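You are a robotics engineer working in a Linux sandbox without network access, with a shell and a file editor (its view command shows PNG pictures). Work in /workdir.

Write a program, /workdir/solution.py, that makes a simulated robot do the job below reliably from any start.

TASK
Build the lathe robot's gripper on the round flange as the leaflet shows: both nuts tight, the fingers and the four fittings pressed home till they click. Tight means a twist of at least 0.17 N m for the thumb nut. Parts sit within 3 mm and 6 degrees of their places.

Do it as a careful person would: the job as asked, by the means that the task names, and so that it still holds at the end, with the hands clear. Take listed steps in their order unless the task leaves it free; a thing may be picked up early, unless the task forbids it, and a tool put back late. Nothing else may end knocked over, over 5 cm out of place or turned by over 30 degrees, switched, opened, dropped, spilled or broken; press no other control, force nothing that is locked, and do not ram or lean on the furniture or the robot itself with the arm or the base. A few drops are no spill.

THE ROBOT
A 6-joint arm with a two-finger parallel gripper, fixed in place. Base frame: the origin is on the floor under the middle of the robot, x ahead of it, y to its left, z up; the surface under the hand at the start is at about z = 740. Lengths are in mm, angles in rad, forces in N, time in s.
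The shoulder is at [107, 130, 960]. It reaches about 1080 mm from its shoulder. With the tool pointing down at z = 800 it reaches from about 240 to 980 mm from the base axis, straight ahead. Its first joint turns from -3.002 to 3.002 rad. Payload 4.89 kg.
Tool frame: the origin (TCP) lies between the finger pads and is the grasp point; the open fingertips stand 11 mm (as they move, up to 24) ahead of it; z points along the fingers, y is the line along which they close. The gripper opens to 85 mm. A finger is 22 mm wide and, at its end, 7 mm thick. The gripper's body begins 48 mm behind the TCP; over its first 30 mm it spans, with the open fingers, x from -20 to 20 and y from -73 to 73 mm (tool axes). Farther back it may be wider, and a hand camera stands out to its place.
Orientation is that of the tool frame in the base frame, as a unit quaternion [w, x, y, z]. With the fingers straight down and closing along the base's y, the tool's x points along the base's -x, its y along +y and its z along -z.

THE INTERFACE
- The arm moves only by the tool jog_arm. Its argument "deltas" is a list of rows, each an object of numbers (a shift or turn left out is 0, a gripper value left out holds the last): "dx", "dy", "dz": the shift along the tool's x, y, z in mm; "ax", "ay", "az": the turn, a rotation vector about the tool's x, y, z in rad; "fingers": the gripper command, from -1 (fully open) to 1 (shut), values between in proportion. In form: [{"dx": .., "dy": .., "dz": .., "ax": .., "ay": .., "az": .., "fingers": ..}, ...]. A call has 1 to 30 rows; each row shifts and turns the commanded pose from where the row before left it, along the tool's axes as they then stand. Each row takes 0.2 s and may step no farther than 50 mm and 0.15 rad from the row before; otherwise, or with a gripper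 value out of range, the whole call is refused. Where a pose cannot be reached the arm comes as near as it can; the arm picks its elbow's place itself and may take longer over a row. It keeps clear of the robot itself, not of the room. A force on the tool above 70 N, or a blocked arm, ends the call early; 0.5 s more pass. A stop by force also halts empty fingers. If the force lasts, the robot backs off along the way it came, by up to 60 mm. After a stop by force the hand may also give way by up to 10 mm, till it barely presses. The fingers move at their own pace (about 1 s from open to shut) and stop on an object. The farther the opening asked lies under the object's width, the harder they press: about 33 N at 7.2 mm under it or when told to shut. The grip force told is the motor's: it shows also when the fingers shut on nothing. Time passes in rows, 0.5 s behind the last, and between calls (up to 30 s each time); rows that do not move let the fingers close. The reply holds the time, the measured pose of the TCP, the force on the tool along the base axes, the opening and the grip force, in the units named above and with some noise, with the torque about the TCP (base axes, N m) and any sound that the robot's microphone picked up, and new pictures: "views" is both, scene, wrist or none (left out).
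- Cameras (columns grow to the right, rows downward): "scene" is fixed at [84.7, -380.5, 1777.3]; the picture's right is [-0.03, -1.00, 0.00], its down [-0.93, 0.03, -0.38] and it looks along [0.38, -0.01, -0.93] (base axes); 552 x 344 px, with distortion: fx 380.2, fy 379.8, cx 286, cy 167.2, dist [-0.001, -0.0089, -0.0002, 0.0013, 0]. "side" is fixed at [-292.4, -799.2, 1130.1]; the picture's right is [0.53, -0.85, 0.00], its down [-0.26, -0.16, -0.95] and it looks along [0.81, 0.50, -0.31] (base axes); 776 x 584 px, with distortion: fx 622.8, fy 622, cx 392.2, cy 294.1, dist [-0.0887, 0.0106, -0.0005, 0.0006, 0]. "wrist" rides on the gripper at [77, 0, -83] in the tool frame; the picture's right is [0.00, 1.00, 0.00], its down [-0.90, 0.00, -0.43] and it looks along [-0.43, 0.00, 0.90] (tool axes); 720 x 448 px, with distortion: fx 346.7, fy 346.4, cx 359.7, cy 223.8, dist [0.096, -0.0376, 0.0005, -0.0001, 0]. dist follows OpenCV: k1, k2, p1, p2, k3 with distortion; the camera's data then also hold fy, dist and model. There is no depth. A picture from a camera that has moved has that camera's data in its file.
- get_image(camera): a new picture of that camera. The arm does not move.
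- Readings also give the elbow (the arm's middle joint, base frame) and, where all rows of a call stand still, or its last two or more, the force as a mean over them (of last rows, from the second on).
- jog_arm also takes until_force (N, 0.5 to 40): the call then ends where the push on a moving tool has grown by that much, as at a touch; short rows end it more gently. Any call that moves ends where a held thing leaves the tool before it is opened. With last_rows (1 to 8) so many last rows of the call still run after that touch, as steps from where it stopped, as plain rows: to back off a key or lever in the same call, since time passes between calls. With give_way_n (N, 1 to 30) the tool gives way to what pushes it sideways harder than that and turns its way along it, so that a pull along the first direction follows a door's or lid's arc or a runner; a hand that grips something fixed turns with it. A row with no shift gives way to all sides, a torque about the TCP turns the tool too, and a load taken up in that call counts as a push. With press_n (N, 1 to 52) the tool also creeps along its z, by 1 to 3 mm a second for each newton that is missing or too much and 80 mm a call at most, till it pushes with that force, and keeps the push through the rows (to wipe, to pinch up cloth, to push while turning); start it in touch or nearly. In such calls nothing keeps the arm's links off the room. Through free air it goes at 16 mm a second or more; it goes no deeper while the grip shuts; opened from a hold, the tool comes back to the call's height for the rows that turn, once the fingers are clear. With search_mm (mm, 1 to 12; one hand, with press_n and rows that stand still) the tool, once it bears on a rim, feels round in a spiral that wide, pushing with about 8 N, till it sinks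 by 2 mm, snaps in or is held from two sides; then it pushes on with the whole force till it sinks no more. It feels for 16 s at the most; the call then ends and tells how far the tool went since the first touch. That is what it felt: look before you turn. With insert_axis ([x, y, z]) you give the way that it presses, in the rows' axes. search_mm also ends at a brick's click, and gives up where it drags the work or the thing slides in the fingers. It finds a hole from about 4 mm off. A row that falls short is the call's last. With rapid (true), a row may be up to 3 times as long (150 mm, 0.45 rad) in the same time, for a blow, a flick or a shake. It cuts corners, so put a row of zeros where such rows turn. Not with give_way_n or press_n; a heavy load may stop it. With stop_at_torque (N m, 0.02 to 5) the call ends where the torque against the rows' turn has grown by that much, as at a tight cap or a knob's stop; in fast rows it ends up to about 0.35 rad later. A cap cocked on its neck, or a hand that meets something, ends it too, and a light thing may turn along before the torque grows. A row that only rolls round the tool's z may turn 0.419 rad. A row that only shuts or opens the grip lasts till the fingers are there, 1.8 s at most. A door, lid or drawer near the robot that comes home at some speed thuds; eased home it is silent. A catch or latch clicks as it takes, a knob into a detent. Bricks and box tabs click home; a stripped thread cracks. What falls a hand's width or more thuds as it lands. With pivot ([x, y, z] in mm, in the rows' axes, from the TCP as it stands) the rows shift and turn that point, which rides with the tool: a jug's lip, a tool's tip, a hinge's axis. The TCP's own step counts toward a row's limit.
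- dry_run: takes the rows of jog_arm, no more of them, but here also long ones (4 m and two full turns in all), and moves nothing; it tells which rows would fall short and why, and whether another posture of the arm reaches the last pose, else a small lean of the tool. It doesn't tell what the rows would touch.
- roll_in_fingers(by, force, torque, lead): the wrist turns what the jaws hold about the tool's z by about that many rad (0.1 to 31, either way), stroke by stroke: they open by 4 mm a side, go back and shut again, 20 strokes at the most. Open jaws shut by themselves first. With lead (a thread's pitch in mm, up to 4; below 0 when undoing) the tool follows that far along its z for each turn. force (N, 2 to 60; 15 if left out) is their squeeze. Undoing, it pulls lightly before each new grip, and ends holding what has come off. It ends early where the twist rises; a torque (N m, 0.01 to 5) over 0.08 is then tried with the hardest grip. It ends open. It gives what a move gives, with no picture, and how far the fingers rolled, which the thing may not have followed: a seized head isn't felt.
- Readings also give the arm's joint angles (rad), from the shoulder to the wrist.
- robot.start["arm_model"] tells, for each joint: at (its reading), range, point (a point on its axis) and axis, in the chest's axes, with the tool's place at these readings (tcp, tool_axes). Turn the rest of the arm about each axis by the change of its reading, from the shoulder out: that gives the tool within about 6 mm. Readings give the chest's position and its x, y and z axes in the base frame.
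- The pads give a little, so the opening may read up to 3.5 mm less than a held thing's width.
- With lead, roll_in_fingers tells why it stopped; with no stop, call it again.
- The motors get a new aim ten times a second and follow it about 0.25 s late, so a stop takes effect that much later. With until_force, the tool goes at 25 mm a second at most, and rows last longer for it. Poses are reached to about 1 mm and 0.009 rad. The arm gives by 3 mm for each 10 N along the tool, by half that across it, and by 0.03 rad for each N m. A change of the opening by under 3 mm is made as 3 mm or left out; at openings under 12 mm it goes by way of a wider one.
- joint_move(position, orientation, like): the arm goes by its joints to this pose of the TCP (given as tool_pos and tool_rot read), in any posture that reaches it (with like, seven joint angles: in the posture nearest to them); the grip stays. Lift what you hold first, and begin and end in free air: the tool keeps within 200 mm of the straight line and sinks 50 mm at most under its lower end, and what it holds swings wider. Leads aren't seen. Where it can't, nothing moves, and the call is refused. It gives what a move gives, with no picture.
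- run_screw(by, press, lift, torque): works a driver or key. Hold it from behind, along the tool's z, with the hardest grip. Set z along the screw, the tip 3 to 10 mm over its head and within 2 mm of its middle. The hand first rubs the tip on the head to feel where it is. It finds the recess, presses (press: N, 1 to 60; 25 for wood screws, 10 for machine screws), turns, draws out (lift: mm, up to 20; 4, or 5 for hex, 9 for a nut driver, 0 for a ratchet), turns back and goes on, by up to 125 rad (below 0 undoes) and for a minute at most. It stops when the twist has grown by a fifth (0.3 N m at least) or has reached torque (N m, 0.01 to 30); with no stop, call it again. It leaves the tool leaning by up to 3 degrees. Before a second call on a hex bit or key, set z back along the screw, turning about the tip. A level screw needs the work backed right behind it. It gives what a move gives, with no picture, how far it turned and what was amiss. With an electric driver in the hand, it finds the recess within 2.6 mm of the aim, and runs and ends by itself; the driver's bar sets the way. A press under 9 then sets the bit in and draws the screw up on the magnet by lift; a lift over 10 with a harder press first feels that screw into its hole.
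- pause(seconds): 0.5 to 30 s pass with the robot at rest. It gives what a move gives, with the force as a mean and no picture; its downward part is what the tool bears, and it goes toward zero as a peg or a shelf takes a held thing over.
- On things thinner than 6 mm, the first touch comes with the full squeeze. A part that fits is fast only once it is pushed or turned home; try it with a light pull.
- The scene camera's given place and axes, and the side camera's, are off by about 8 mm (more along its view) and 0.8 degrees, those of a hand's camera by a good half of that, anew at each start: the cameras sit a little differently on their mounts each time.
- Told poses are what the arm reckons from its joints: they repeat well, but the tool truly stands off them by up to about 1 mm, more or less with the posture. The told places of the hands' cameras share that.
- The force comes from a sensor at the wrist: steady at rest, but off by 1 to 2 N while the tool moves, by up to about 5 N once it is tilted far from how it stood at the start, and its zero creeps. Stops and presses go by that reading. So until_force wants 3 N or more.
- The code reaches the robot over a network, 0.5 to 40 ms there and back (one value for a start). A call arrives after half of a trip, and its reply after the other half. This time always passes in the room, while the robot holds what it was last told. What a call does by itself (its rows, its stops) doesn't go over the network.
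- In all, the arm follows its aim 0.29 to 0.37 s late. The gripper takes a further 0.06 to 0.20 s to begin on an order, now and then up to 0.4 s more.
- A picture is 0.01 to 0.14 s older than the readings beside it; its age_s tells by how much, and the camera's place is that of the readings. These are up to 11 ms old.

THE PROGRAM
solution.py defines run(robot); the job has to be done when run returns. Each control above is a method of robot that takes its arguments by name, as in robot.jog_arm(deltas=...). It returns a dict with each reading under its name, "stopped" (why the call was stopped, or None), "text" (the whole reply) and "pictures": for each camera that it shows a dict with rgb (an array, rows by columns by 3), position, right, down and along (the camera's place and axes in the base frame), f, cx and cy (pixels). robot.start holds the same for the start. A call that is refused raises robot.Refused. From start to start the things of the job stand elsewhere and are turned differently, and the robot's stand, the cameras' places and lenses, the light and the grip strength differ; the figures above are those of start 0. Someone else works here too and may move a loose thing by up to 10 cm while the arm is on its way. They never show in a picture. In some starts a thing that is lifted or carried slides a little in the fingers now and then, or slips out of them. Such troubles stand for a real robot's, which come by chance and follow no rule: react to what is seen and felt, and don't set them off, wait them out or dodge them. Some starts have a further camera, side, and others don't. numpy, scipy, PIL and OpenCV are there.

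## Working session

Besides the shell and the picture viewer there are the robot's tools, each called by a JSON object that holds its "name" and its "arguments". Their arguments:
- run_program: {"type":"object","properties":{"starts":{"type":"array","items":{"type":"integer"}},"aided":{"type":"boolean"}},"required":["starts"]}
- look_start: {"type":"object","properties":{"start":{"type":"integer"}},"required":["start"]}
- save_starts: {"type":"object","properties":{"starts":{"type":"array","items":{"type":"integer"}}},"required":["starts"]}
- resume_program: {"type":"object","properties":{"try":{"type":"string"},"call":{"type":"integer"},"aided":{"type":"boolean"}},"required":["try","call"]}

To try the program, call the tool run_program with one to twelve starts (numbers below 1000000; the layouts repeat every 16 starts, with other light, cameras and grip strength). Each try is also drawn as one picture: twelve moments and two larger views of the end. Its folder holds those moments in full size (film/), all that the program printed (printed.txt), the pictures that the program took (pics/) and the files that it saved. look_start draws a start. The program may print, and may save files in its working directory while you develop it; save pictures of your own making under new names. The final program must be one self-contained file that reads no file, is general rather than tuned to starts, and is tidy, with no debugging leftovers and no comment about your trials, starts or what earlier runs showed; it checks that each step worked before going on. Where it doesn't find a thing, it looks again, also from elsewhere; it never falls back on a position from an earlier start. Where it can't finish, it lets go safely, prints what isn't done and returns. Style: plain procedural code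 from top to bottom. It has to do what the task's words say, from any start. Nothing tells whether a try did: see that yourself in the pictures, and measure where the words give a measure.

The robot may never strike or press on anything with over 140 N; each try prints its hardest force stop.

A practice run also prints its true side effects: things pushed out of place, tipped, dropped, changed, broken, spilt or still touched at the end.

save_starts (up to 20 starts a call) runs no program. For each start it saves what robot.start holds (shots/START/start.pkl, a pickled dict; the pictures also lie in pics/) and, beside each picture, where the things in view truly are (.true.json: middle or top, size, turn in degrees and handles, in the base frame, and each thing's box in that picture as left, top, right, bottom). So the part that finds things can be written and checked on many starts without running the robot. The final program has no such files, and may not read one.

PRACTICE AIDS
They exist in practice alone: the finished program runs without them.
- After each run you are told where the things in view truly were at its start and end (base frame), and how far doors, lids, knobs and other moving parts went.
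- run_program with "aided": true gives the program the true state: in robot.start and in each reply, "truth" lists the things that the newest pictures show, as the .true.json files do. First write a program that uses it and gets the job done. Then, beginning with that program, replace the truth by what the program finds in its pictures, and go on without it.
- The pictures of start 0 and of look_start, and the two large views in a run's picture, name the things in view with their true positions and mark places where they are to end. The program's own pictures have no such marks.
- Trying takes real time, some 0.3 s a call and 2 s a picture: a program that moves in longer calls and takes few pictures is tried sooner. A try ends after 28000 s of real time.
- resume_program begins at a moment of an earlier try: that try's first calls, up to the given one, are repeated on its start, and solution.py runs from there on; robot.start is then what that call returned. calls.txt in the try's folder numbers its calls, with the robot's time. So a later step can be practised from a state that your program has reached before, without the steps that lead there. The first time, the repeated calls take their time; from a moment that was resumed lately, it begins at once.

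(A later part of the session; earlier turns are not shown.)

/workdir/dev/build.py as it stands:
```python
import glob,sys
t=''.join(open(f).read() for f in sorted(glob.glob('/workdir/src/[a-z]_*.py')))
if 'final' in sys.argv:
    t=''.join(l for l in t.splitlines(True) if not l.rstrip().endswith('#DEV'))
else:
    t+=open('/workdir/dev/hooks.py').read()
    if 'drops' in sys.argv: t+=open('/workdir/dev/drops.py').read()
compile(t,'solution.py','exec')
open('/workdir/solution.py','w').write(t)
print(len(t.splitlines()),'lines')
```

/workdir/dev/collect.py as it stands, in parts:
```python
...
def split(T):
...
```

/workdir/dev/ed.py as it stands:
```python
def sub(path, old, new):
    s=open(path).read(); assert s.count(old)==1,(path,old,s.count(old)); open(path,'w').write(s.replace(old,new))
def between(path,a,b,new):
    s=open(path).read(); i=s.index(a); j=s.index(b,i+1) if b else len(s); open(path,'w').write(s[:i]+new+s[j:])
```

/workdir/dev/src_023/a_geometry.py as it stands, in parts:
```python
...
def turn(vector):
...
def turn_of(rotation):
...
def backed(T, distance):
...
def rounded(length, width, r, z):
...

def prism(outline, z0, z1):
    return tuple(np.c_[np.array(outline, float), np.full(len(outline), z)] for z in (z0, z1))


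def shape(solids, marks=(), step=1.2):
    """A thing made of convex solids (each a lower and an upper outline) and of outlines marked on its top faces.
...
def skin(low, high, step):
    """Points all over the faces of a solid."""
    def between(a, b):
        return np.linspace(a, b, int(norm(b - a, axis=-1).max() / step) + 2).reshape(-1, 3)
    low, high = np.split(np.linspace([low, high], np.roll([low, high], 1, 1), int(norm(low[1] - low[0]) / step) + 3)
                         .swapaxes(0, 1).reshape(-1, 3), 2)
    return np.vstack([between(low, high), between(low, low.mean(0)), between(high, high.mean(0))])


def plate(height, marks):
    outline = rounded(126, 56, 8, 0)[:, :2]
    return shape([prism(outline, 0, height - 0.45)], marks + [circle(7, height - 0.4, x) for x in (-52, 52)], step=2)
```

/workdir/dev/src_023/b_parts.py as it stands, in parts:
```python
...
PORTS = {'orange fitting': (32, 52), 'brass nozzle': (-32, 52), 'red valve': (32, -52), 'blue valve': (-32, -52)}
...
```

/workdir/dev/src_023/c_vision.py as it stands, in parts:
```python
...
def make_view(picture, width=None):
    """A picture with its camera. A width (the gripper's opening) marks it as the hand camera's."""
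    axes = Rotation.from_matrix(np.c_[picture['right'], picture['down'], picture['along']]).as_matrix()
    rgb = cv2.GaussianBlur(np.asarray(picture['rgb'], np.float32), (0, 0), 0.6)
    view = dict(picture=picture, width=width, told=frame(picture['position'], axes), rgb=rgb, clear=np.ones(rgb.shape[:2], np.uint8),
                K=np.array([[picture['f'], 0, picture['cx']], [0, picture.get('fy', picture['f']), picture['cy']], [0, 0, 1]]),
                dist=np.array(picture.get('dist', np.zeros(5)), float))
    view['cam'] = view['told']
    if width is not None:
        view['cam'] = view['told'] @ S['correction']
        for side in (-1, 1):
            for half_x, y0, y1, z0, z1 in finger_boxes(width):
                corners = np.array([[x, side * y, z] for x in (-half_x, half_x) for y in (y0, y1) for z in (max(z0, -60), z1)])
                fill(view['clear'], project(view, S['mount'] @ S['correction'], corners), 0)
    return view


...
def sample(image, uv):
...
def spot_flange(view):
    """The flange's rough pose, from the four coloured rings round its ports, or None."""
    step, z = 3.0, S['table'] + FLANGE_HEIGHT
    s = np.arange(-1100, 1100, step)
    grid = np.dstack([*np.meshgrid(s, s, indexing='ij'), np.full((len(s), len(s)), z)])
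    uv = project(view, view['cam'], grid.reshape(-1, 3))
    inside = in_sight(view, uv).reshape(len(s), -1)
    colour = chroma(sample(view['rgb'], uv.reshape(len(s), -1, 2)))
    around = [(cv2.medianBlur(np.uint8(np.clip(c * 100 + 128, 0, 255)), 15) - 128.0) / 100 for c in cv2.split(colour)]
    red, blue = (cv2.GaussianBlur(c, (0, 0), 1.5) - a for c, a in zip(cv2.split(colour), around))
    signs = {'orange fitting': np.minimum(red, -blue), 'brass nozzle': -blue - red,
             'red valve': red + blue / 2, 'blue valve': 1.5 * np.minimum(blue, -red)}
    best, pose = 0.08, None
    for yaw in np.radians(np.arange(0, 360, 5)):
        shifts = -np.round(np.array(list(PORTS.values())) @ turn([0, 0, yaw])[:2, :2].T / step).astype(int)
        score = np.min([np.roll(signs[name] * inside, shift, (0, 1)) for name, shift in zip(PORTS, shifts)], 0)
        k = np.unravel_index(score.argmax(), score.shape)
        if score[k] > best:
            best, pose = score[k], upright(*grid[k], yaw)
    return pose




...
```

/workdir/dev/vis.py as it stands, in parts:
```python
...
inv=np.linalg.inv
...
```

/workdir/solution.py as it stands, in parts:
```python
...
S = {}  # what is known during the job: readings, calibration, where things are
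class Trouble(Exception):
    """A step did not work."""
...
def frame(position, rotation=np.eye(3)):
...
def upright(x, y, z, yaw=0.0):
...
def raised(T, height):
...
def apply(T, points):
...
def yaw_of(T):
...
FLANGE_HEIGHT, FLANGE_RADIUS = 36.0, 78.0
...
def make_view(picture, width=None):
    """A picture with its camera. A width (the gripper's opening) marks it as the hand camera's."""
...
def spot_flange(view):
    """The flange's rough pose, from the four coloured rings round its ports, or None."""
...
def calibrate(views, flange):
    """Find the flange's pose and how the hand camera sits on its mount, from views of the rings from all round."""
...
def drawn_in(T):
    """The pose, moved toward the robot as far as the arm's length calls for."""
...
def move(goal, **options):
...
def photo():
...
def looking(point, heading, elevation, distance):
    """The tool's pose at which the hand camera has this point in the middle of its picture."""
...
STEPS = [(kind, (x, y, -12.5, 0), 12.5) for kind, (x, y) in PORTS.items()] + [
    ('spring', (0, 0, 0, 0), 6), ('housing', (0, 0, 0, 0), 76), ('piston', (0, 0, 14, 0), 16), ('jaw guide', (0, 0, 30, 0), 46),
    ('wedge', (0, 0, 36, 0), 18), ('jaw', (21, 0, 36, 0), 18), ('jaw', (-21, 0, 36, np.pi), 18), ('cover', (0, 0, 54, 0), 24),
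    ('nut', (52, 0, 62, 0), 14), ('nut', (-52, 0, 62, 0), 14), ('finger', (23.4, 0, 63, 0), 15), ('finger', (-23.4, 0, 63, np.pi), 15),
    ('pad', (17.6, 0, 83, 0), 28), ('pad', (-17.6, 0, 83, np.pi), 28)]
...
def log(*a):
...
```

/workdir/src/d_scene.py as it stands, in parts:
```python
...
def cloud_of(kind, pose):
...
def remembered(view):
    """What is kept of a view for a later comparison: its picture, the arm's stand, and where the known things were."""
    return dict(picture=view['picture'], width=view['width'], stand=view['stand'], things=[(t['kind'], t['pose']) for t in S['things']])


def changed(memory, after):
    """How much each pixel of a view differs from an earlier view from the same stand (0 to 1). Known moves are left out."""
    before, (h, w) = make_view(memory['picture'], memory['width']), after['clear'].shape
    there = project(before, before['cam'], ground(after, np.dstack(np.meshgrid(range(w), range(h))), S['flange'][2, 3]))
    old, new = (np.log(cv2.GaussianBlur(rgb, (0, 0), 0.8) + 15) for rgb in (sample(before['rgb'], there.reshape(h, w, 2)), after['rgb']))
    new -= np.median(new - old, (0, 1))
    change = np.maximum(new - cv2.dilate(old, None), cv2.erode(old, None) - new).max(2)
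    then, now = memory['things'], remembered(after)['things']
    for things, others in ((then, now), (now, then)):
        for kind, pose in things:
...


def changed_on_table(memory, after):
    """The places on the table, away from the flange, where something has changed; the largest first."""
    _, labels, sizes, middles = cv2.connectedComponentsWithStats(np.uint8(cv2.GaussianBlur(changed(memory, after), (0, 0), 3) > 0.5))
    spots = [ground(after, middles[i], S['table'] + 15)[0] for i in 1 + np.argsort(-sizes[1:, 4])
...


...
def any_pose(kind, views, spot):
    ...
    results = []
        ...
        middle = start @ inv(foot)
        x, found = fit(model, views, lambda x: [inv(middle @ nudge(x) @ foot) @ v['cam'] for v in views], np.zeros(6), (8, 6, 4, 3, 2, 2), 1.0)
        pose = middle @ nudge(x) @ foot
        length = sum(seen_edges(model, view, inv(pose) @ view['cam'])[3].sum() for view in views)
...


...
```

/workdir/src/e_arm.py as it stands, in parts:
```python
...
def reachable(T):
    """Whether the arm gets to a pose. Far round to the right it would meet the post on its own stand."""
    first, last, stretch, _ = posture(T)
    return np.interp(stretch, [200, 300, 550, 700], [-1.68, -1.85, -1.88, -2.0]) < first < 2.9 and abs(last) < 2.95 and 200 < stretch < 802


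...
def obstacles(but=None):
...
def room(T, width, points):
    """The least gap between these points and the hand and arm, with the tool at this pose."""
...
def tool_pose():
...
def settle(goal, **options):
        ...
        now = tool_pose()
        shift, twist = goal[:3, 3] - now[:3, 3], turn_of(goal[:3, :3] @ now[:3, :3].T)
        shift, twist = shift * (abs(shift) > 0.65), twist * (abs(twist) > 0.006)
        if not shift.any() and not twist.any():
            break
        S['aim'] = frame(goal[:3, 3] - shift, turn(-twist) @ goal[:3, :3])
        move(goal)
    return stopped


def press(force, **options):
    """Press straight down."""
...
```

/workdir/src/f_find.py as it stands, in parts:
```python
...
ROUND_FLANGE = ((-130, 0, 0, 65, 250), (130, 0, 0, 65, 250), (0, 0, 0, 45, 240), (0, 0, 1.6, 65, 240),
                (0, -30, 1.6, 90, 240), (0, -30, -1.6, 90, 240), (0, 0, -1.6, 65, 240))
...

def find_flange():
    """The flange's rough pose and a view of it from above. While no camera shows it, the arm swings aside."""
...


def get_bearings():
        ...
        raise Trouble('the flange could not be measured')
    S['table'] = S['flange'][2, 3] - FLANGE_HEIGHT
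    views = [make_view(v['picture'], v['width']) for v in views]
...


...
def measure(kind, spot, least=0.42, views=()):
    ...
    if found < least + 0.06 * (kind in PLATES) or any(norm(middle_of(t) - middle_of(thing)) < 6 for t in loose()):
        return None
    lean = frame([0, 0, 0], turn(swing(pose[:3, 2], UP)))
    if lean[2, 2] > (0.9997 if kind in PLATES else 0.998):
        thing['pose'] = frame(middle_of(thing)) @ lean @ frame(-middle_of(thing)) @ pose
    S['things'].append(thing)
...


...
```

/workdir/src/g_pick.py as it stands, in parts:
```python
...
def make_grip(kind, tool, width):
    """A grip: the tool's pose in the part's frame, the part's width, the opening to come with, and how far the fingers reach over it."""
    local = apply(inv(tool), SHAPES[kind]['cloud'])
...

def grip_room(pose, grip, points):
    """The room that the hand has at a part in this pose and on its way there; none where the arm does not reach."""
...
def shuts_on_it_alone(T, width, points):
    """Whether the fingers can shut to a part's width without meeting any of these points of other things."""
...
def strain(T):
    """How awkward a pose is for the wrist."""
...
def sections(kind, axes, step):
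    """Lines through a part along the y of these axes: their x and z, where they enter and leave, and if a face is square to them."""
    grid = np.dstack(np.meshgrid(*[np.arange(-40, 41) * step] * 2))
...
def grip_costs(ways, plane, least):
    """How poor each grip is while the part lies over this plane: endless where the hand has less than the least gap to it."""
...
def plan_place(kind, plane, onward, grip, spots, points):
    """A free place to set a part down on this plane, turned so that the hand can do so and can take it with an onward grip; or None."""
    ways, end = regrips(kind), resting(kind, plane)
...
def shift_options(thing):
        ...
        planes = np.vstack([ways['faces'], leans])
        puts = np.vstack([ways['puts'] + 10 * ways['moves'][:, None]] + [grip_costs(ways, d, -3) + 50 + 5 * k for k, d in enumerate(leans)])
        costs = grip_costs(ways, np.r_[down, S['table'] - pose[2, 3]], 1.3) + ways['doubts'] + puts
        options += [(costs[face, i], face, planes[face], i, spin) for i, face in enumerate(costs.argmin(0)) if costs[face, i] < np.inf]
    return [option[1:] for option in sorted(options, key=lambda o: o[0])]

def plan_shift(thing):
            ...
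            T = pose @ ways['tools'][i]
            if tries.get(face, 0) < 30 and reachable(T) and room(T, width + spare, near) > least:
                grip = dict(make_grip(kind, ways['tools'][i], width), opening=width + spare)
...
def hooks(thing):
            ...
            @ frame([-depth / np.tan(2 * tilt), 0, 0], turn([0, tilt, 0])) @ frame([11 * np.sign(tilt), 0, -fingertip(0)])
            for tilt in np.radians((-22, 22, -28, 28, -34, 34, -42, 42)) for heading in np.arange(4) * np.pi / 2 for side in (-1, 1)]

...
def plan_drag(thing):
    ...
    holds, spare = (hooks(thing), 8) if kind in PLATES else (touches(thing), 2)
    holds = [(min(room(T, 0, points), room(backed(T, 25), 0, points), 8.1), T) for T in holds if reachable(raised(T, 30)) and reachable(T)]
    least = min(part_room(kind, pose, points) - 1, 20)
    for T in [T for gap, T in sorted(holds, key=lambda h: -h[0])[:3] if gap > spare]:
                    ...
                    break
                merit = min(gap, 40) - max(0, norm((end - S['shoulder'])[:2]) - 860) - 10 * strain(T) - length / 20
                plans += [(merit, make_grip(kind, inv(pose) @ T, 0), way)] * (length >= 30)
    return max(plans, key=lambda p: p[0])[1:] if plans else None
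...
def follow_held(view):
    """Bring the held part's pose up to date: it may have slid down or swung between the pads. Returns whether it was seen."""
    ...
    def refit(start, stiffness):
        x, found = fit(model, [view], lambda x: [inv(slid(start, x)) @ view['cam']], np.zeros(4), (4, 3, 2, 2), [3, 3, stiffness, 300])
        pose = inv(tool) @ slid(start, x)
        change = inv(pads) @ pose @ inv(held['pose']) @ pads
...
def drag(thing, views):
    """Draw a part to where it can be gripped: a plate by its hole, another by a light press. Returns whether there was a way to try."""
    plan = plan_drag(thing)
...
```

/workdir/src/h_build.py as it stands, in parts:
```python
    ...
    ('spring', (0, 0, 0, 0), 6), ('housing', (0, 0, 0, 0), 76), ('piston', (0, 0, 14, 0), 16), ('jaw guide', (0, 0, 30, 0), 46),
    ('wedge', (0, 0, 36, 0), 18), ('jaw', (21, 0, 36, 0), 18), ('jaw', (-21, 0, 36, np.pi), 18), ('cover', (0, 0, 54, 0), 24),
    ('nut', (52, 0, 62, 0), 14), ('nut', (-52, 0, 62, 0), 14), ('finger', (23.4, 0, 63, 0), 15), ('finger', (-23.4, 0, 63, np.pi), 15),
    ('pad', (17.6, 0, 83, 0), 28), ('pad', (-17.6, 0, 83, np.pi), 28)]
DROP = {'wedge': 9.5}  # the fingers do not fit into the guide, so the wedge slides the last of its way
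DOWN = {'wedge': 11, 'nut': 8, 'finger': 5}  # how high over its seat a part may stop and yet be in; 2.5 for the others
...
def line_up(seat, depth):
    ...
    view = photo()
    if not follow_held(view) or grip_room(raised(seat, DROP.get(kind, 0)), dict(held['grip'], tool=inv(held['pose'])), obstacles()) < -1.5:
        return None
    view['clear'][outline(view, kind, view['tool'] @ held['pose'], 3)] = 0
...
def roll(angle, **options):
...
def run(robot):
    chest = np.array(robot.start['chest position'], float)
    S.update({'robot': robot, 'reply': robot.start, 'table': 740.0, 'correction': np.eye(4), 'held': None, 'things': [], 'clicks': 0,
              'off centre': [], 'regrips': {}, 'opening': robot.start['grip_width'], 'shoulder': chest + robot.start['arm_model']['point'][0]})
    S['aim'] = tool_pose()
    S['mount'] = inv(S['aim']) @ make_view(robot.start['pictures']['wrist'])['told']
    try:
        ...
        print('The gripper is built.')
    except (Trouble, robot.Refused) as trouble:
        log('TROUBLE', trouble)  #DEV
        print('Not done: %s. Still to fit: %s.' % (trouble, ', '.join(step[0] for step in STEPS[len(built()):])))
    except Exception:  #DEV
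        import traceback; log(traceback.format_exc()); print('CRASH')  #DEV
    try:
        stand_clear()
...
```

View /workdir/runs/025_start148/film.png

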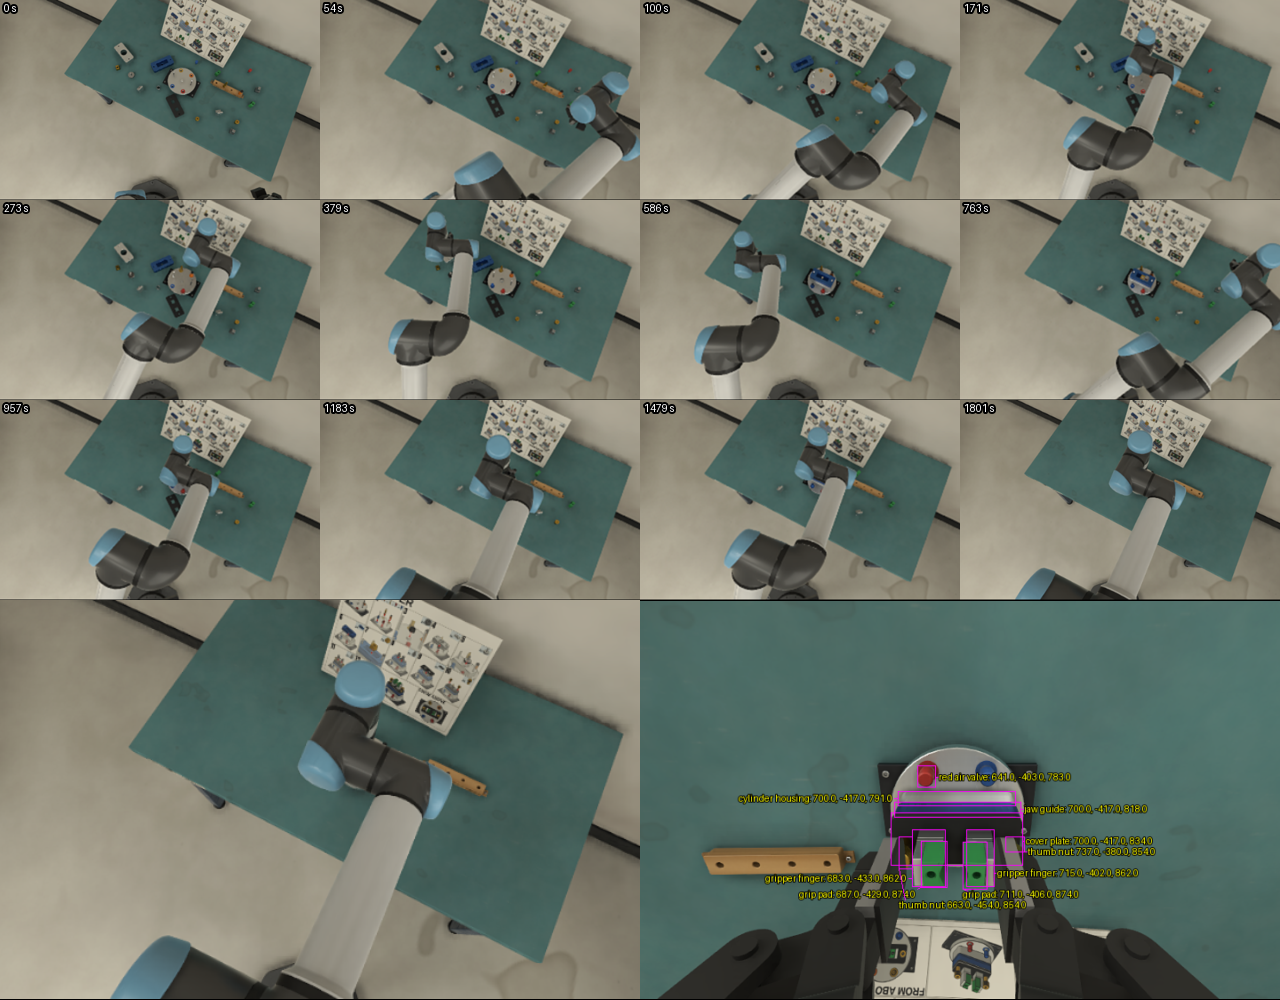

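```bash
cd /workdir; cat > /tmp/e1.py <<'E'
exec(open('dev/ed.py').read())
between('src/f_find.py','def find_flange():','''    S['table'] = S['flange'][2, 3] - FLANGE_HEIGHT''','''def flange_sightings():
    """The flange's rough pose as each camera shows it, again and again while the arm swings aside."""
    start, shoulder = S['aim'], frame(S['shoulder'])
    for angle in (0, 0.5, -0.5, 1.0, -1.0):
        for name in S['robot'].start['pictures']:
            move(shoulder @ upright(0, 0, 0, angle) @ inv(shoulder) @ start)
            flange = spot_flange(make_view(S['robot'].get_image(camera=name)['pictures'][name]))
            log('sighting', angle, name, flange is not None)  #DEV
            if flange is not None:
                yield flange


def find_flange():
    """Measure the flange from all round and calibrate the hand camera on it. Returns the views."""
    for rough in flange_sightings():
        move(drawn_in(looking(rough[:3, 3], yaw_of(rough) + np.pi / 2, 90, 345)))
        views = [photo()]
        flange = spot_flange(views[0])
        if flange is None:
            continue
        for x, y, heading, elevation, distance in ROUND_FLANGE:
            move(drawn_in(looking(apply(flange, [x, y, 0]), yaw_of(flange) + np.pi / 2 + heading, elevation, distance)))
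            views.append(photo())
        flange, correction, found = calibrate(views, flange)
        log('calibrated', flange[:3, 3], correction[:3, 3], found)  #DEV
        if found > 0.4:
            S['flange'], S['correction'] = flange, correction
            return views
        move(raised(S['aim'], 120))
    raise Trouble('the flange was not found')


def get_bearings():
    """Find the flange, the leaflet, the table's edges and the parts."""
    views = find_flange()
''')
sub('src/h_build.py','''    except (Trouble, robot.Refused) as trouble:
        log('TROUBLE', trouble)  #DEV
''','''    except Exception as trouble:  # whatever it is, the hand has to let go and stand clear
        log('TROUBLE', trouble, '' if isinstance(trouble, Trouble) else 'Error ' + __import__('traceback').format_exc())  #DEV
''')
sub('src/h_build.py','''    except Exception:  #DEV
        import traceback; log(traceback.format_exc()); print('CRASH')  #DEV
''','')
import glob,re
for i,f in enumerate(sorted(glob.glob('src/[a-z]_*.py'))):
    s=open(f).read().strip('\n')+'\n'
    s=re.sub(r'\n{4,}','\n\n\n',s)
    open(f,'w').write(('\n\n' if i else '')+s)
E
python /tmp/e1.py; python dev/build.py final; cat > dev/lint.py <<'E'
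import ast,re,collections
s=open('/workdir/solution.py').read(); t=ast.parse(s)
names=collections.Counter(n.id for n in ast.walk(t) if isinstance(n,ast.Name) and isinstance(n.ctx,ast.Load))
top=set()
for n in t.body:
    if isinstance(n,(ast.FunctionDef,ast.ClassDef)): ns=[n.name]
    elif isinstance(n,ast.Assign): ns=[x.id for tg in n.targets for x in ast.walk(tg) if isinstance(x,ast.Name)]
    elif isinstance(n,(ast.Import,ast.ImportFrom)): ns=[a.asname or a.name for a in n.names]
    else: ns=[]
    for x in ns:
        if x in top: print('twice',x)
        top.add(x)
        if not names[x] and x!='run': print('unused',x)
import builtins
for f in [n for n in t.body if isinstance(n,ast.FunctionDef)]:
    st={n.id for n in ast.walk(f) if isinstance(n,ast.Name) and isinstance(n.ctx,ast.Store)}|{a.arg for n in ast.walk(f) if isinstance(n,ast.arguments) for a in n.args+[x for x in (n.kwarg,n.vararg) if x]}|{n.name for n in ast.walk(f) if isinstance(n,(ast.FunctionDef,ast.ExceptHandler)) and n is not f and n.name}
    ld={n.id for n in ast.walk(f) if isinstance(n,ast.Name) and isinstance(n.ctx,ast.Load)}
    if st-ld-{'_'}: print(f.name,'unused locals',st-ld-{'_'})
    if ld-st-top-set(dir(builtins)): print(f.name,'undefined',ld-st-top-set(dir(builtins)))
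    if st&top: print(f.name,'shadows',st&top)
for i,l in enumerate(s.splitlines(),1):
    if len(l)>132: print(i,len(l),l.strip()[:60])
E
python dev/lint.py
```

```text
1849 lines
prism shadows {'outline'}
skin shadows {'between'}
plate shadows {'outline'}
spot_flange shadows {'shift'}
settle shadows {'shift'}
286 133 view = dict(picture=picture, width=width, told=frame(picture
729 136 return dict(picture=view['picture'], width=view['width'], st
736 137 old, new = (np.log(cv2.GaussianBlur(rgb, (0, 0), 0.8) + 15) 
749 133 _, labels, sizes, middles = cv2.connectedComponentsWithStats
795 143 x, found = fit(model, views, lambda x: [inv(middle @ nudge(x
834 139 return np.interp(stretch, [200, 300, 550, 700], [-1.68, -1.8
1243 137 """A grip: the tool's pose in the part's frame, the part's w
1291 133 """Lines through a part along the y of these axes: their x a
1364 136 """A free place to set a part down on this plane, turned so 
1387 140 puts = np.vstack([ways['puts'] + 10 * ways['moves'][:, None]
1389 135 options += [(costs[face, i], face, planes[face], i, spin) fo
1404 146 if shuts_on_it_alone(T, width, near) and grip_room(pose, gri
1405 138 goal, tries[face] = plan_place(kind, plane, ways['onward'].g
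1417 133 for tilt in np.radians((-22, 22, -28, 28, -34, 34, -42, 42))
1432 139 holds = [(min(room(T, 0, points), room(backed(T, 25), 0, poi
1522 135 x, found = fit(model, [view], lambda x: [inv(slid(start, x))
1570 136 """Draw a part to where it can be gripped: a plate by its ho
1622 135 ('nut', (52, 0, 62, 0), 14), ('nut', (-52, 0, 62, 0), 14), (
1657 139 if not follow_held(view) or grip_room(raised(seat, DROP.get(
1833 133 S.update({'robot': robot, 'reply': robot.start, 'table': 740
1834 143 'off centre': [], 'regrips': {}, 'opening': robot.start['gri
```

```bash
cd /workdir; cat > /tmp/e1.py <<'E'
exec(open('dev/ed.py').read())
A,B,C,D,E_,F,G,H=['src/%s.py'%n for n in 'a_geometry b_parts c_vision d_scene e_arm f_find g_pick h_build'.split()]
sub(A,'''def prism(outline, z0, z1):
    return tuple(np.c_[np.array(outline, float), np.full(len(outline), z)] for z in (z0, z1))''','''def prism(corners, z0, z1):
    return tuple(np.c_[np.array(corners, float), np.full(len(corners), z)] for z in (z0, z1))''')
sub(A,'    def between(a, b):\n        return np.linspace','    def spread(a, b):\n        return np.linspace')
sub(A,'[between(low, high), between(low, low.mean(0)), between(high, high.mean(0))]','[spread(low, high), spread(low, low.mean(0)), spread(high, high.mean(0))]')
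sub(A,'''    outline = rounded(126, 56, 8, 0)[:, :2]
    return shape([prism(outline, 0,''','''    corners = rounded(126, 56, 8, 0)[:, :2]
    return shape([prism(corners, 0,''')
sub(C,"np.roll(signs[name] * inside, shift, (0, 1)) for name, shift in zip(PORTS, shifts)","np.roll(signs[name] * inside, cells, (0, 1)) for name, cells in zip(PORTS, shifts)")
sub(E_,'''        shift, twist = goal[:3, 3] - now[:3, 3], turn_of(goal[:3, :3] @ now[:3, :3].T)
        shift, twist = shift * (abs(shift) > 0.65), twist * (abs(twist) > 0.006)
        if not shift.any() and not twist.any():
            break
        S['aim'] = frame(goal[:3, 3] - shift, turn(-twist) @ goal[:3, :3])''','''        miss, twist = goal[:3, 3] - now[:3, 3], turn_of(goal[:3, :3] @ now[:3, :3].T)
        miss, twist = miss * (abs(miss) > 0.65), twist * (abs(twist) > 0.006)
        if not miss.any() and not twist.any():
            break
        S['aim'] = frame(goal[:3, 3] - miss, turn(-twist) @ goal[:3, :3])''')
sub(C,'''told=frame(picture['position'], axes), rgb=rgb, clear=np.ones(rgb.shape[:2], np.uint8),
                K=''','''told=frame(picture['position'], axes), rgb=rgb,
                clear=np.ones(rgb.shape[:2], np.uint8), dist=np.array(picture.get('dist', np.zeros(5)), float),
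                K=''')
sub(C,'''[0, 0, 1]]),
                dist=np.array(picture.get('dist', np.zeros(5)), float))''','''[0, 0, 1]]))''')
sub(D,'''    return dict(picture=view['picture'], width=view['width'], stand=view['stand'], things=[(t['kind'], t['pose']) for t in S['things']])''','''    things = [(t['kind'], t['pose']) for t in S['things']]
    return dict(picture=view['picture'], width=view['width'], stand=view['stand'], things=things)''')
sub(D,'''    old, new = (np.log(cv2.GaussianBlur(rgb, (0, 0), 0.8) + 15) for rgb in (sample(before['rgb'], there.reshape(h, w, 2)), after['rgb']))''','''    aligned = sample(before['rgb'], there.reshape(h, w, 2))
    old, new = (np.log(cv2.GaussianBlur(rgb, (0, 0), 0.8) + 15) for rgb in (aligned, after['rgb']))''')
sub(D,'''    _, labels, sizes, middles = cv2.connectedComponentsWithStats(np.uint8(cv2.GaussianBlur(changed(memory, after), (0, 0), 3) > 0.5))''','''    change = cv2.GaussianBlur(changed(memory, after), (0, 0), 3)
    _, labels, sizes, middles = cv2.connectedComponentsWithStats(np.uint8(change > 0.5))''')
sub(D,'''for v in views], np.zeros(6), (8, 6, 4, 3, 2, 2), 1.0)''','''for v in views],
                       np.zeros(6), (8, 6, 4, 3, 2, 2), 1.0)''')
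sub(E_,'''    return np.interp(stretch, [200, 300, 550, 700], [-1.68, -1.85, -1.88, -2.0]) < first < 2.9 and''','''    rightmost = np.interp(stretch, [200, 300, 550, 700], [-1.68, -1.85, -1.88, -2.0])
    return rightmost < first < 2.9 and''')
sub(G,'''"""A grip: the tool's pose in the part's frame, the part's width, the opening to come with, and how far the fingers reach over it."""''','''"""A grip: the tool's pose in the part's frame, the part's width, the opening to come with, and the fingers' reach over it."""''')
sub(G,'''their x and z, where they enter and leave, and if a face is square to them."""''','''their x and z, where they enter and leave, and if they do so squarely."""''')
sub(G,'''"""A free place to set a part down on this plane, turned so that the hand can do so and can take it with an onward grip; or None."""''','''"""A free place to set a part down on this plane, turned so that the hand can also take it with an onward grip; or None."""''')
sub(G,'''        puts = np.vstack([ways['puts'] + 10 * ways['moves'][:, None]] + [grip_costs(ways, d, -3) + 50 + 5 * k for k, d in enumerate(leans)])''','''        puts = np.vstack([ways['puts'] + 10 * ways['moves'][:, None]]
                         + [grip_costs(ways, lean, -3) + 50 + 5 * k for k, lean in enumerate(leans)])''')
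sub(G,'''        options += [(costs[face, i], face, planes[face], i, spin) for i, face in enumerate(costs.argmin(0)) if costs[face, i] < np.inf]
    return [option[1:] for option in sorted(options, key=lambda o: o[0])]''','''        options += [(costs[face, i], face, planes[face], i, spin) for i, face in enumerate(costs.argmin(0))]
    return [option[1:] for option in sorted(options, key=lambda o: o[0]) if option[0] < np.inf]''')
between(G,'''            if tries.get(face, 0) < 30 and''','''    return None


def hooks''','''            if tries.get(face, 0) >= 30 or not reachable(T) or room(T, width + spare, near) <= least:
                continue
            grip = dict(make_grip(kind, ways['tools'][i], width), opening=width + spare)
            fits = shuts_on_it_alone(T, width, near) and room(T, width + 1.5, cloud_of(kind, pose)) > 0
            if fits and grip_room(pose, grip, points) > least:
                tries[face] = tries.get(face, 0) + 1
                goal = plan_place(kind, plane, ways['onward'].get(face, []), grip, spots, points)
                if goal is not None:  # the same grip, and those like it, are less welcome the next time
                    ways['doubts'] += 0.3 * (abs(ways['tools'] - grip['tool']) < [0.3, 0.3, 0.3, 8]).all((1, 2))
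                    return dict(grip, tool=spin @ grip['tool']), goal @ inv(spin)
''')
sub(G,'''-42, 42)) for heading in np.arange(4) * np.pi / 2 for side in (-1, 1)]''','''-42, 42))
            for heading in np.arange(4) * np.pi / 2 for side in (-1, 1)]''')
sub(G,'''    holds = [(min(room(T, 0, points), room(backed(T, 25), 0, points), 8.1), T) for T in holds if reachable(raised(T, 30)) and reachable(T)]''','''    holds = [(min(room(T, 0, points), room(backed(T, 25), 0, points), 8.1), T)
             for T in holds if reachable(raised(T, 30)) and reachable(T)]''')
sub(G,'''                merit = min(gap, 40) - max(0, norm((end - S['shoulder'])[:2]) - 860) - 10 * strain(T) - length / 20
                plans += [(merit, make_grip(kind, inv(pose) @ T, 0), way)] * (length >= 30)''','''                if length >= 30:
                    merit = min(gap, 40) - max(0, norm((end - S['shoulder'])[:2]) - 860) - 10 * strain(T) - length / 20
                    plans.append((merit, make_grip(kind, inv(pose) @ T, 0), way))''')
sub(G,'''view['cam']], np.zeros(4), (4, 3, 2, 2), [3, 3, stiffness, 300])''','''view['cam']],
                       np.zeros(4), (4, 3, 2, 2), [3, 3, stiffness, 300])''')
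sub(G,'''"""Draw a part to where it can be gripped: a plate by its hole, another by a light press. Returns whether there was a way to try."""''','''"""Draw a part to where it can be gripped: a plate by its hole, another by a light press. Returns whether there was a way."""''')
sub(H,'''('jaw', (-21, 0, 36, np.pi), 18), ('cover', (0, 0, 54, 0), 24),
    ('nut', (52, 0, 62, 0), 14), ('nut', (-52, 0, 62, 0), 14), ('finger', (23.4, 0, 63, 0), 15), ('finger', (-23.4, 0, 63, np.pi), 15),
''','''('jaw', (-21, 0, 36, np.pi), 18), ('cover', (0, 0, 54, 0), 24),
    ('nut', (52, 0, 62, 0), 14), ('nut', (-52, 0, 62, 0), 14),
    ('finger', (23.4, 0, 63, 0), 15), ('finger', (-23.4, 0, 63, np.pi), 15),
''')
sub(H,'''    if not follow_held(view) or grip_room(raised(seat, DROP.get(kind, 0)), dict(held['grip'], tool=inv(held['pose'])), obstacles()) < -1.5:
        return None''','''    if not follow_held(view):
        return None
    if grip_room(raised(seat, DROP.get(kind, 0)), dict(held['grip'], tool=inv(held['pose'])), obstacles()) < -1.5:
        return None''')
between(H,'''    chest = np.array''','''    S['aim'] = tool_pose()
    S['mount']''','''    S.update({'robot': robot, 'reply': robot.start, 'opening': robot.start['grip_width'], 'table': 740.0, 'correction': np.eye(4),
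              'held': None, 'things': [], 'clicks': 0, 'off centre': [], 'regrips': {}})
    S['shoulder'] = np.array(robot.start['chest position'], float) + robot.start['arm_model']['point'][0]
''')
E
python /tmp/e1.py; python dev/build.py final; python dev/lint.py; cd dev; sed -n 1,30p t7.py
```

```text
1865 lines
from lib import *
np.set_printoptions(legacy="1.25")
NM={'coil spring':'spring','cylinder housing':'housing','brass wedge':'wedge','cover plate':'cover','sliding jaw':'jaw','grip pad':'pad','gripper finger':'finger','thumb nut':'nut','red air valve':'red valve'}
for s in map(int,sys.argv[1:]):
    V=setup(s);F=S['flange'];t=time.time()
    L=find_leaflet(V);L0=find_leaflet(V[:8])
    S['things']=[dict(kind='flange',pose=F,fixed=True),dict(kind='leaflet',pose=L,fixed=True)]
    note_table(V);take_stock(V[:1]+V[8:])
    q=apply(inv(F),S['spots'])
    print('start',s,round(time.time()-t,1),'s',len(S['things']),(inv(F)@L)[:2,3].round(),None if L0 is None else ((inv(F)@L0)[:2,3].round(),round(np.degrees(yaw_of(L0)-yaw_of(L)))),q.min(0)[:2].round(),q.max(0)[:2].round(),np.c_[np.degrees(np.arctan2(*(S['edges'][:,:2]@F[:2,:2]).T[::-1])),S['edges'][:,2]+S['edges'][:,:2]@F[:2,3]].ravel().round())
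    T=truth(s);used=set()
    for th in S['things'][2:]:
        kind,pose,mark=th['kind'],th['pose'],th['mark']
        k=min(range(len(T)),key=lambda k:norm(np.array(T[k]['centre'][:2])-pose[:2,3]));tt=T[k]
        d=norm(np.array(tt['centre'][:2])-pose[:2,3]);nm=NM.get(tt['name'],tt['name'])
        sym=PARTS.get(kind,(0,0,0))[2];dy=np.degrees(wrap((yaw_of(pose)-np.radians(tt['yaw']))*sym))/max(sym,1)
        ok=((d<3 and nm==kind and abs(dy)<5) or (d>15 and kind in('blue valve','rack','orange fitting'))) and pose[2,2]>0.99
        if ok and d<3: used.add(k)
        if not ok or mark<0.45: print('  ','ok ' if ok else 'BAD',kind,round(mark,2),pose[2,:3].round(1),(nm,round(d,1),round(dy)),(inv(F)@pose)[:2,3].round())
    m=[T[k]['name'] for k in range(len(T)) if k not in used]
    if m: print('   missing',m)
    pickle.dump({k:v for k,v in S.items() if k!='ranks'},open(f'state{s}.pkl','wb'))
```

```bash
cd /workdir; python dev/build.py; cat >> solution.py <<'E'

_spot, _cal, CNT = spot_flange, calibrate, dict(spot=0, cal=0)
def spot_flange(view):
    CNT['spot'] += 1
    r = _spot(view)
    log('raw', CNT['spot'], None if r is None else r[:3, 3])
    return None if CNT['spot'] <= 10 else r
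def calibrate(views, flange):
    CNT['cal'] += 1
    f, c, found = _cal(views, flange)
    return f, c, found * (CNT['cal'] > 1 or len(S['robot'].start['pictures']) == 2)
del STEPS[1:]
E
```

```text
1949 lines
```

{"name": "run_program", "arguments": {"starts": [4,7]}}

```text
start 4: the program ran to its end; ended at 189 s after 112 calls; force stops 0; side effects: none; picture: runs/026_start4/film.png
truly, at the start (base frame, mm): coil spring middle [710.0, -285.0, 747.0], turned -114.0 degrees; cylinder housing middle [967.0, -156.0, 755.0], turned -159.0 degrees; piston middle [829.0, -160.0, 758.0], turned 154.0 degrees; jaw guide middle [840.0, -347.0, 752.0], turned -81.0 degrees; brass wedge middle [894.0, -98.0, 748.0], turned 92.0 degrees; cover plate middle [586.0, -341.0, 744.0], turned 8.0 degrees; sliding jaw middle [533.0, -801.0, 761.0], turned 52.0 degrees; grip pad middle [467.0, -734.0, 756.0], turned -151.0 degrees; sliding jaw middle [364.0, -581.0, 761.0], turned 138.0 degrees; grip pad middle [691.0, -626.0, 756.0], turned -157.0 degrees; gripper finger middle [730.0, -187.0, 764.0], turned -149.0 degrees; thumb nut middle [402.0, -618.0, 756.0], turned 150.0 degrees; gripper finger middle [479.0, -548.0, 764.0], turned 171.0 degrees; thumb nut middle [478.0, -427.0, 756.0], turned -68.0 degrees; red air valve middle [649.0, -800.0, 760.0], turned 60.0 degrees; brass nozzle middle [606.0, -631.0, 784.0], turned -135.0 degrees
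truly, at the end (base frame, mm): coil spring middle [710.0, -285.0, 747.0], turned -114.0 degrees; cylinder housing middle [967.0, -156.0, 755.0], turned -159.0 degrees; piston middle [829.0, -160.0, 758.0], turned 154.0 degrees; jaw guide middle [840.0, -347.0, 752.0], turned -81.0 degrees; brass wedge middle [894.0, -98.0, 748.0], turned 92.0 degrees; cover plate middle [586.0, -341.0, 744.0], turned 8.0 degrees; sliding jaw middle [533.0, -801.0, 761.0], turned 52.0 degrees; grip pad middle [467.0, -734.0, 756.0], turned -151.0 degrees; sliding jaw middle [364.0, -581.0, 761.0], turned 138.0 degrees; grip pad middle [691.0, -626.0, 756.0], turned -157.0 degrees; gripper finger middle [730.0, -187.0, 764.0], turned -149.0 degrees; thumb nut middle [402.0, -618.0, 756.0], turned 150.0 degrees; gripper finger middle [479.0, -548.0, 764.0], turned 171.0 degrees; thumb nut middle [478.0, -427.0, 756.0], turned -68.0 degrees; red air valve middle [649.0, -800.0, 760.0], turned 60.0 degrees; brass nozzle middle [606.0, -631.0, 784.0], turned -135.0 degrees
The gripper is built.

start 7: the program ran to its end; ended at 174 s after 105 calls; force stops 0; side effects: none; picture: runs/026_start7/film.png
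truly, at the start (base frame, mm): coil spring middle [706.0, -270.0, 747.0], turned 41.0 degrees; cylinder housing middle [1024.0, -275.0, 755.0], turned 87.0 degrees; piston middle [668.0, -210.0, 758.0], turned 132.0 degrees; jaw guide middle [812.0, 62.0, 752.0], turned 94.0 degrees; brass wedge middle [909.0, -81.0, 748.0], turned 87.0 degrees; cover plate middle [726.0, -83.0, 744.0], turned 17.0 degrees; sliding jaw middle [479.0, -375.0, 761.0], turned -73.0 degrees; grip pad middle [625.0, -501.0, 756.0], turned 99.0 degrees; sliding jaw middle [438.0, -328.0, 761.0], turned -119.0 degrees; grip pad middle [372.0, -358.0, 756.0], turned -107.0 degrees; gripper finger middle [494.0, -148.0, 764.0], turned -126.0 degrees; thumb nut middle [540.0, -647.0, 756.0], turned -167.0 degrees; gripper finger middle [313.0, -626.0, 764.0], turned 101.0 degrees; thumb nut middle [309.0, -370.0, 756.0], turned 30.0 degrees; red air valve middle [593.0, -465.0, 760.0], turned 98.0 degrees; brass nozzle middle [500.0, -525.0, 784.0], turned -135.0 degrees
truly, at the end (base frame, mm): coil spring middle [706.0, -270.0, 747.0], turned 41.0 degrees; cylinder housing middle [1024.0, -275.0, 755.0], turned 87.0 degrees; piston middle [668.0, -210.0, 758.0], turned 132.0 degrees; jaw guide middle [812.0, 62.0, 752.0], turned 94.0 degrees; brass wedge middle [909.0, -81.0, 748.0], turned 87.0 degrees; cover plate middle [726.0, -83.0, 744.0], turned 17.0 degrees; sliding jaw middle [479.0, -375.0, 761.0], turned -73.0 degrees; grip pad middle [625.0, -501.0, 756.0], turned 99.0 degrees; sliding jaw middle [438.0, -328.0, 761.0], turned -119.0 degrees; grip pad middle [372.0, -358.0, 756.0], turned -107.0 degrees; gripper finger middle [494.0, -148.0, 764.0], turned -126.0 degrees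; thumb nut middle [540.0, -647.0, 756.0], turned -167.0 degrees; gripper finger middle [313.0, -626.0, 764.0], turned 101.0 degrees; thumb nut middle [309.0, -370.0, 756.0], turned 30.0 degrees; red air valve middle [593.0, -465.0, 760.0], turned 98.0 degrees; brass nozzle middle [500.0, -525.0, 784.0], turned -135.0 degrees
The gripper is built.
```

```bash
cd /workdir; grep -h "raw\|sighting\|calibrated\|END\|TROUBLE" runs/026_start*/log.txt | paste -sd';' | cut -c1-2500; python dev/build.py
```

```text
raw 1 [ 691. -392.  776.];sighting 0 scene False;raw 2 None;sighting 0 wrist False;raw 3 [ 700. -404.  776.];sighting 0 side False;raw 4 [ 694. -392.  776.];sighting 0.5 scene False;raw 5 None;sighting 0.5 wrist False;raw 6 [ 700. -401.  776.];sighting 0.5 side False;raw 7 [ 691. -392.  776.];sighting -0.5 scene False;raw 8 None;sighting -0.5 wrist False;raw 9 [ 700. -401.  776.];sighting -0.5 side False;raw 10 [ 691. -392.  776.];sighting 1.0 scene False;raw 11 None;sighting 1.0 wrist False;raw 12 [ 700. -401.  776.];sighting 1.0 side True;raw 13 [ 697. -419.  776.];calibrated [ 700.08 -417.61  775.77] [ 0.65 -0.85  7.07] 0.0;raw 14 [ 691. -392.  776.];sighting -1.0 scene True;raw 15 [ 700. -422.  776.];calibrated [ 700.16 -417.28  775.74] [0.84 0.01 6.32] 0.67;END 188.8 real 185 rss 342;raw 1 [ 580. -311.  776.];sighting 0 scene False;raw 2 None;sighting 0 wrist False;raw 3 [ 496. -626.  776.];sighting 0 side False;raw 4 [ 580. -311.  776.];sighting 0.5 scene False;raw 5 None;sighting 0.5 wrist False;raw 6 [ 496. -626.  776.];sighting 0.5 side False;raw 7 None;sighting -0.5 scene False;raw 8 [ 592. -311.  776.];sighting -0.5 wrist False;raw 9 [ 496. -626.  776.];sighting -0.5 side False;raw 10 [ 580. -311.  776.];sighting 1.0 scene False;raw 11 None;sighting 1.0 wrist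 False;raw 12 [ 496. -626.  776.];sighting 1.0 side True;raw 13 [ 595. -311.  776.];calibrated [ 593.62 -310.22  775.37] [ 4.03 -1.9   4.74] 0.0;raw 14 [ 580. -311.  776.];sighting -1.0 scene True;raw 15 [ 589. -314.  776.];calibrated [ 593.44 -310.14  775.56] [ 3.84 -1.73  4.12] 0.8;END 173.6 real 160 rss 341
1949 lines
```

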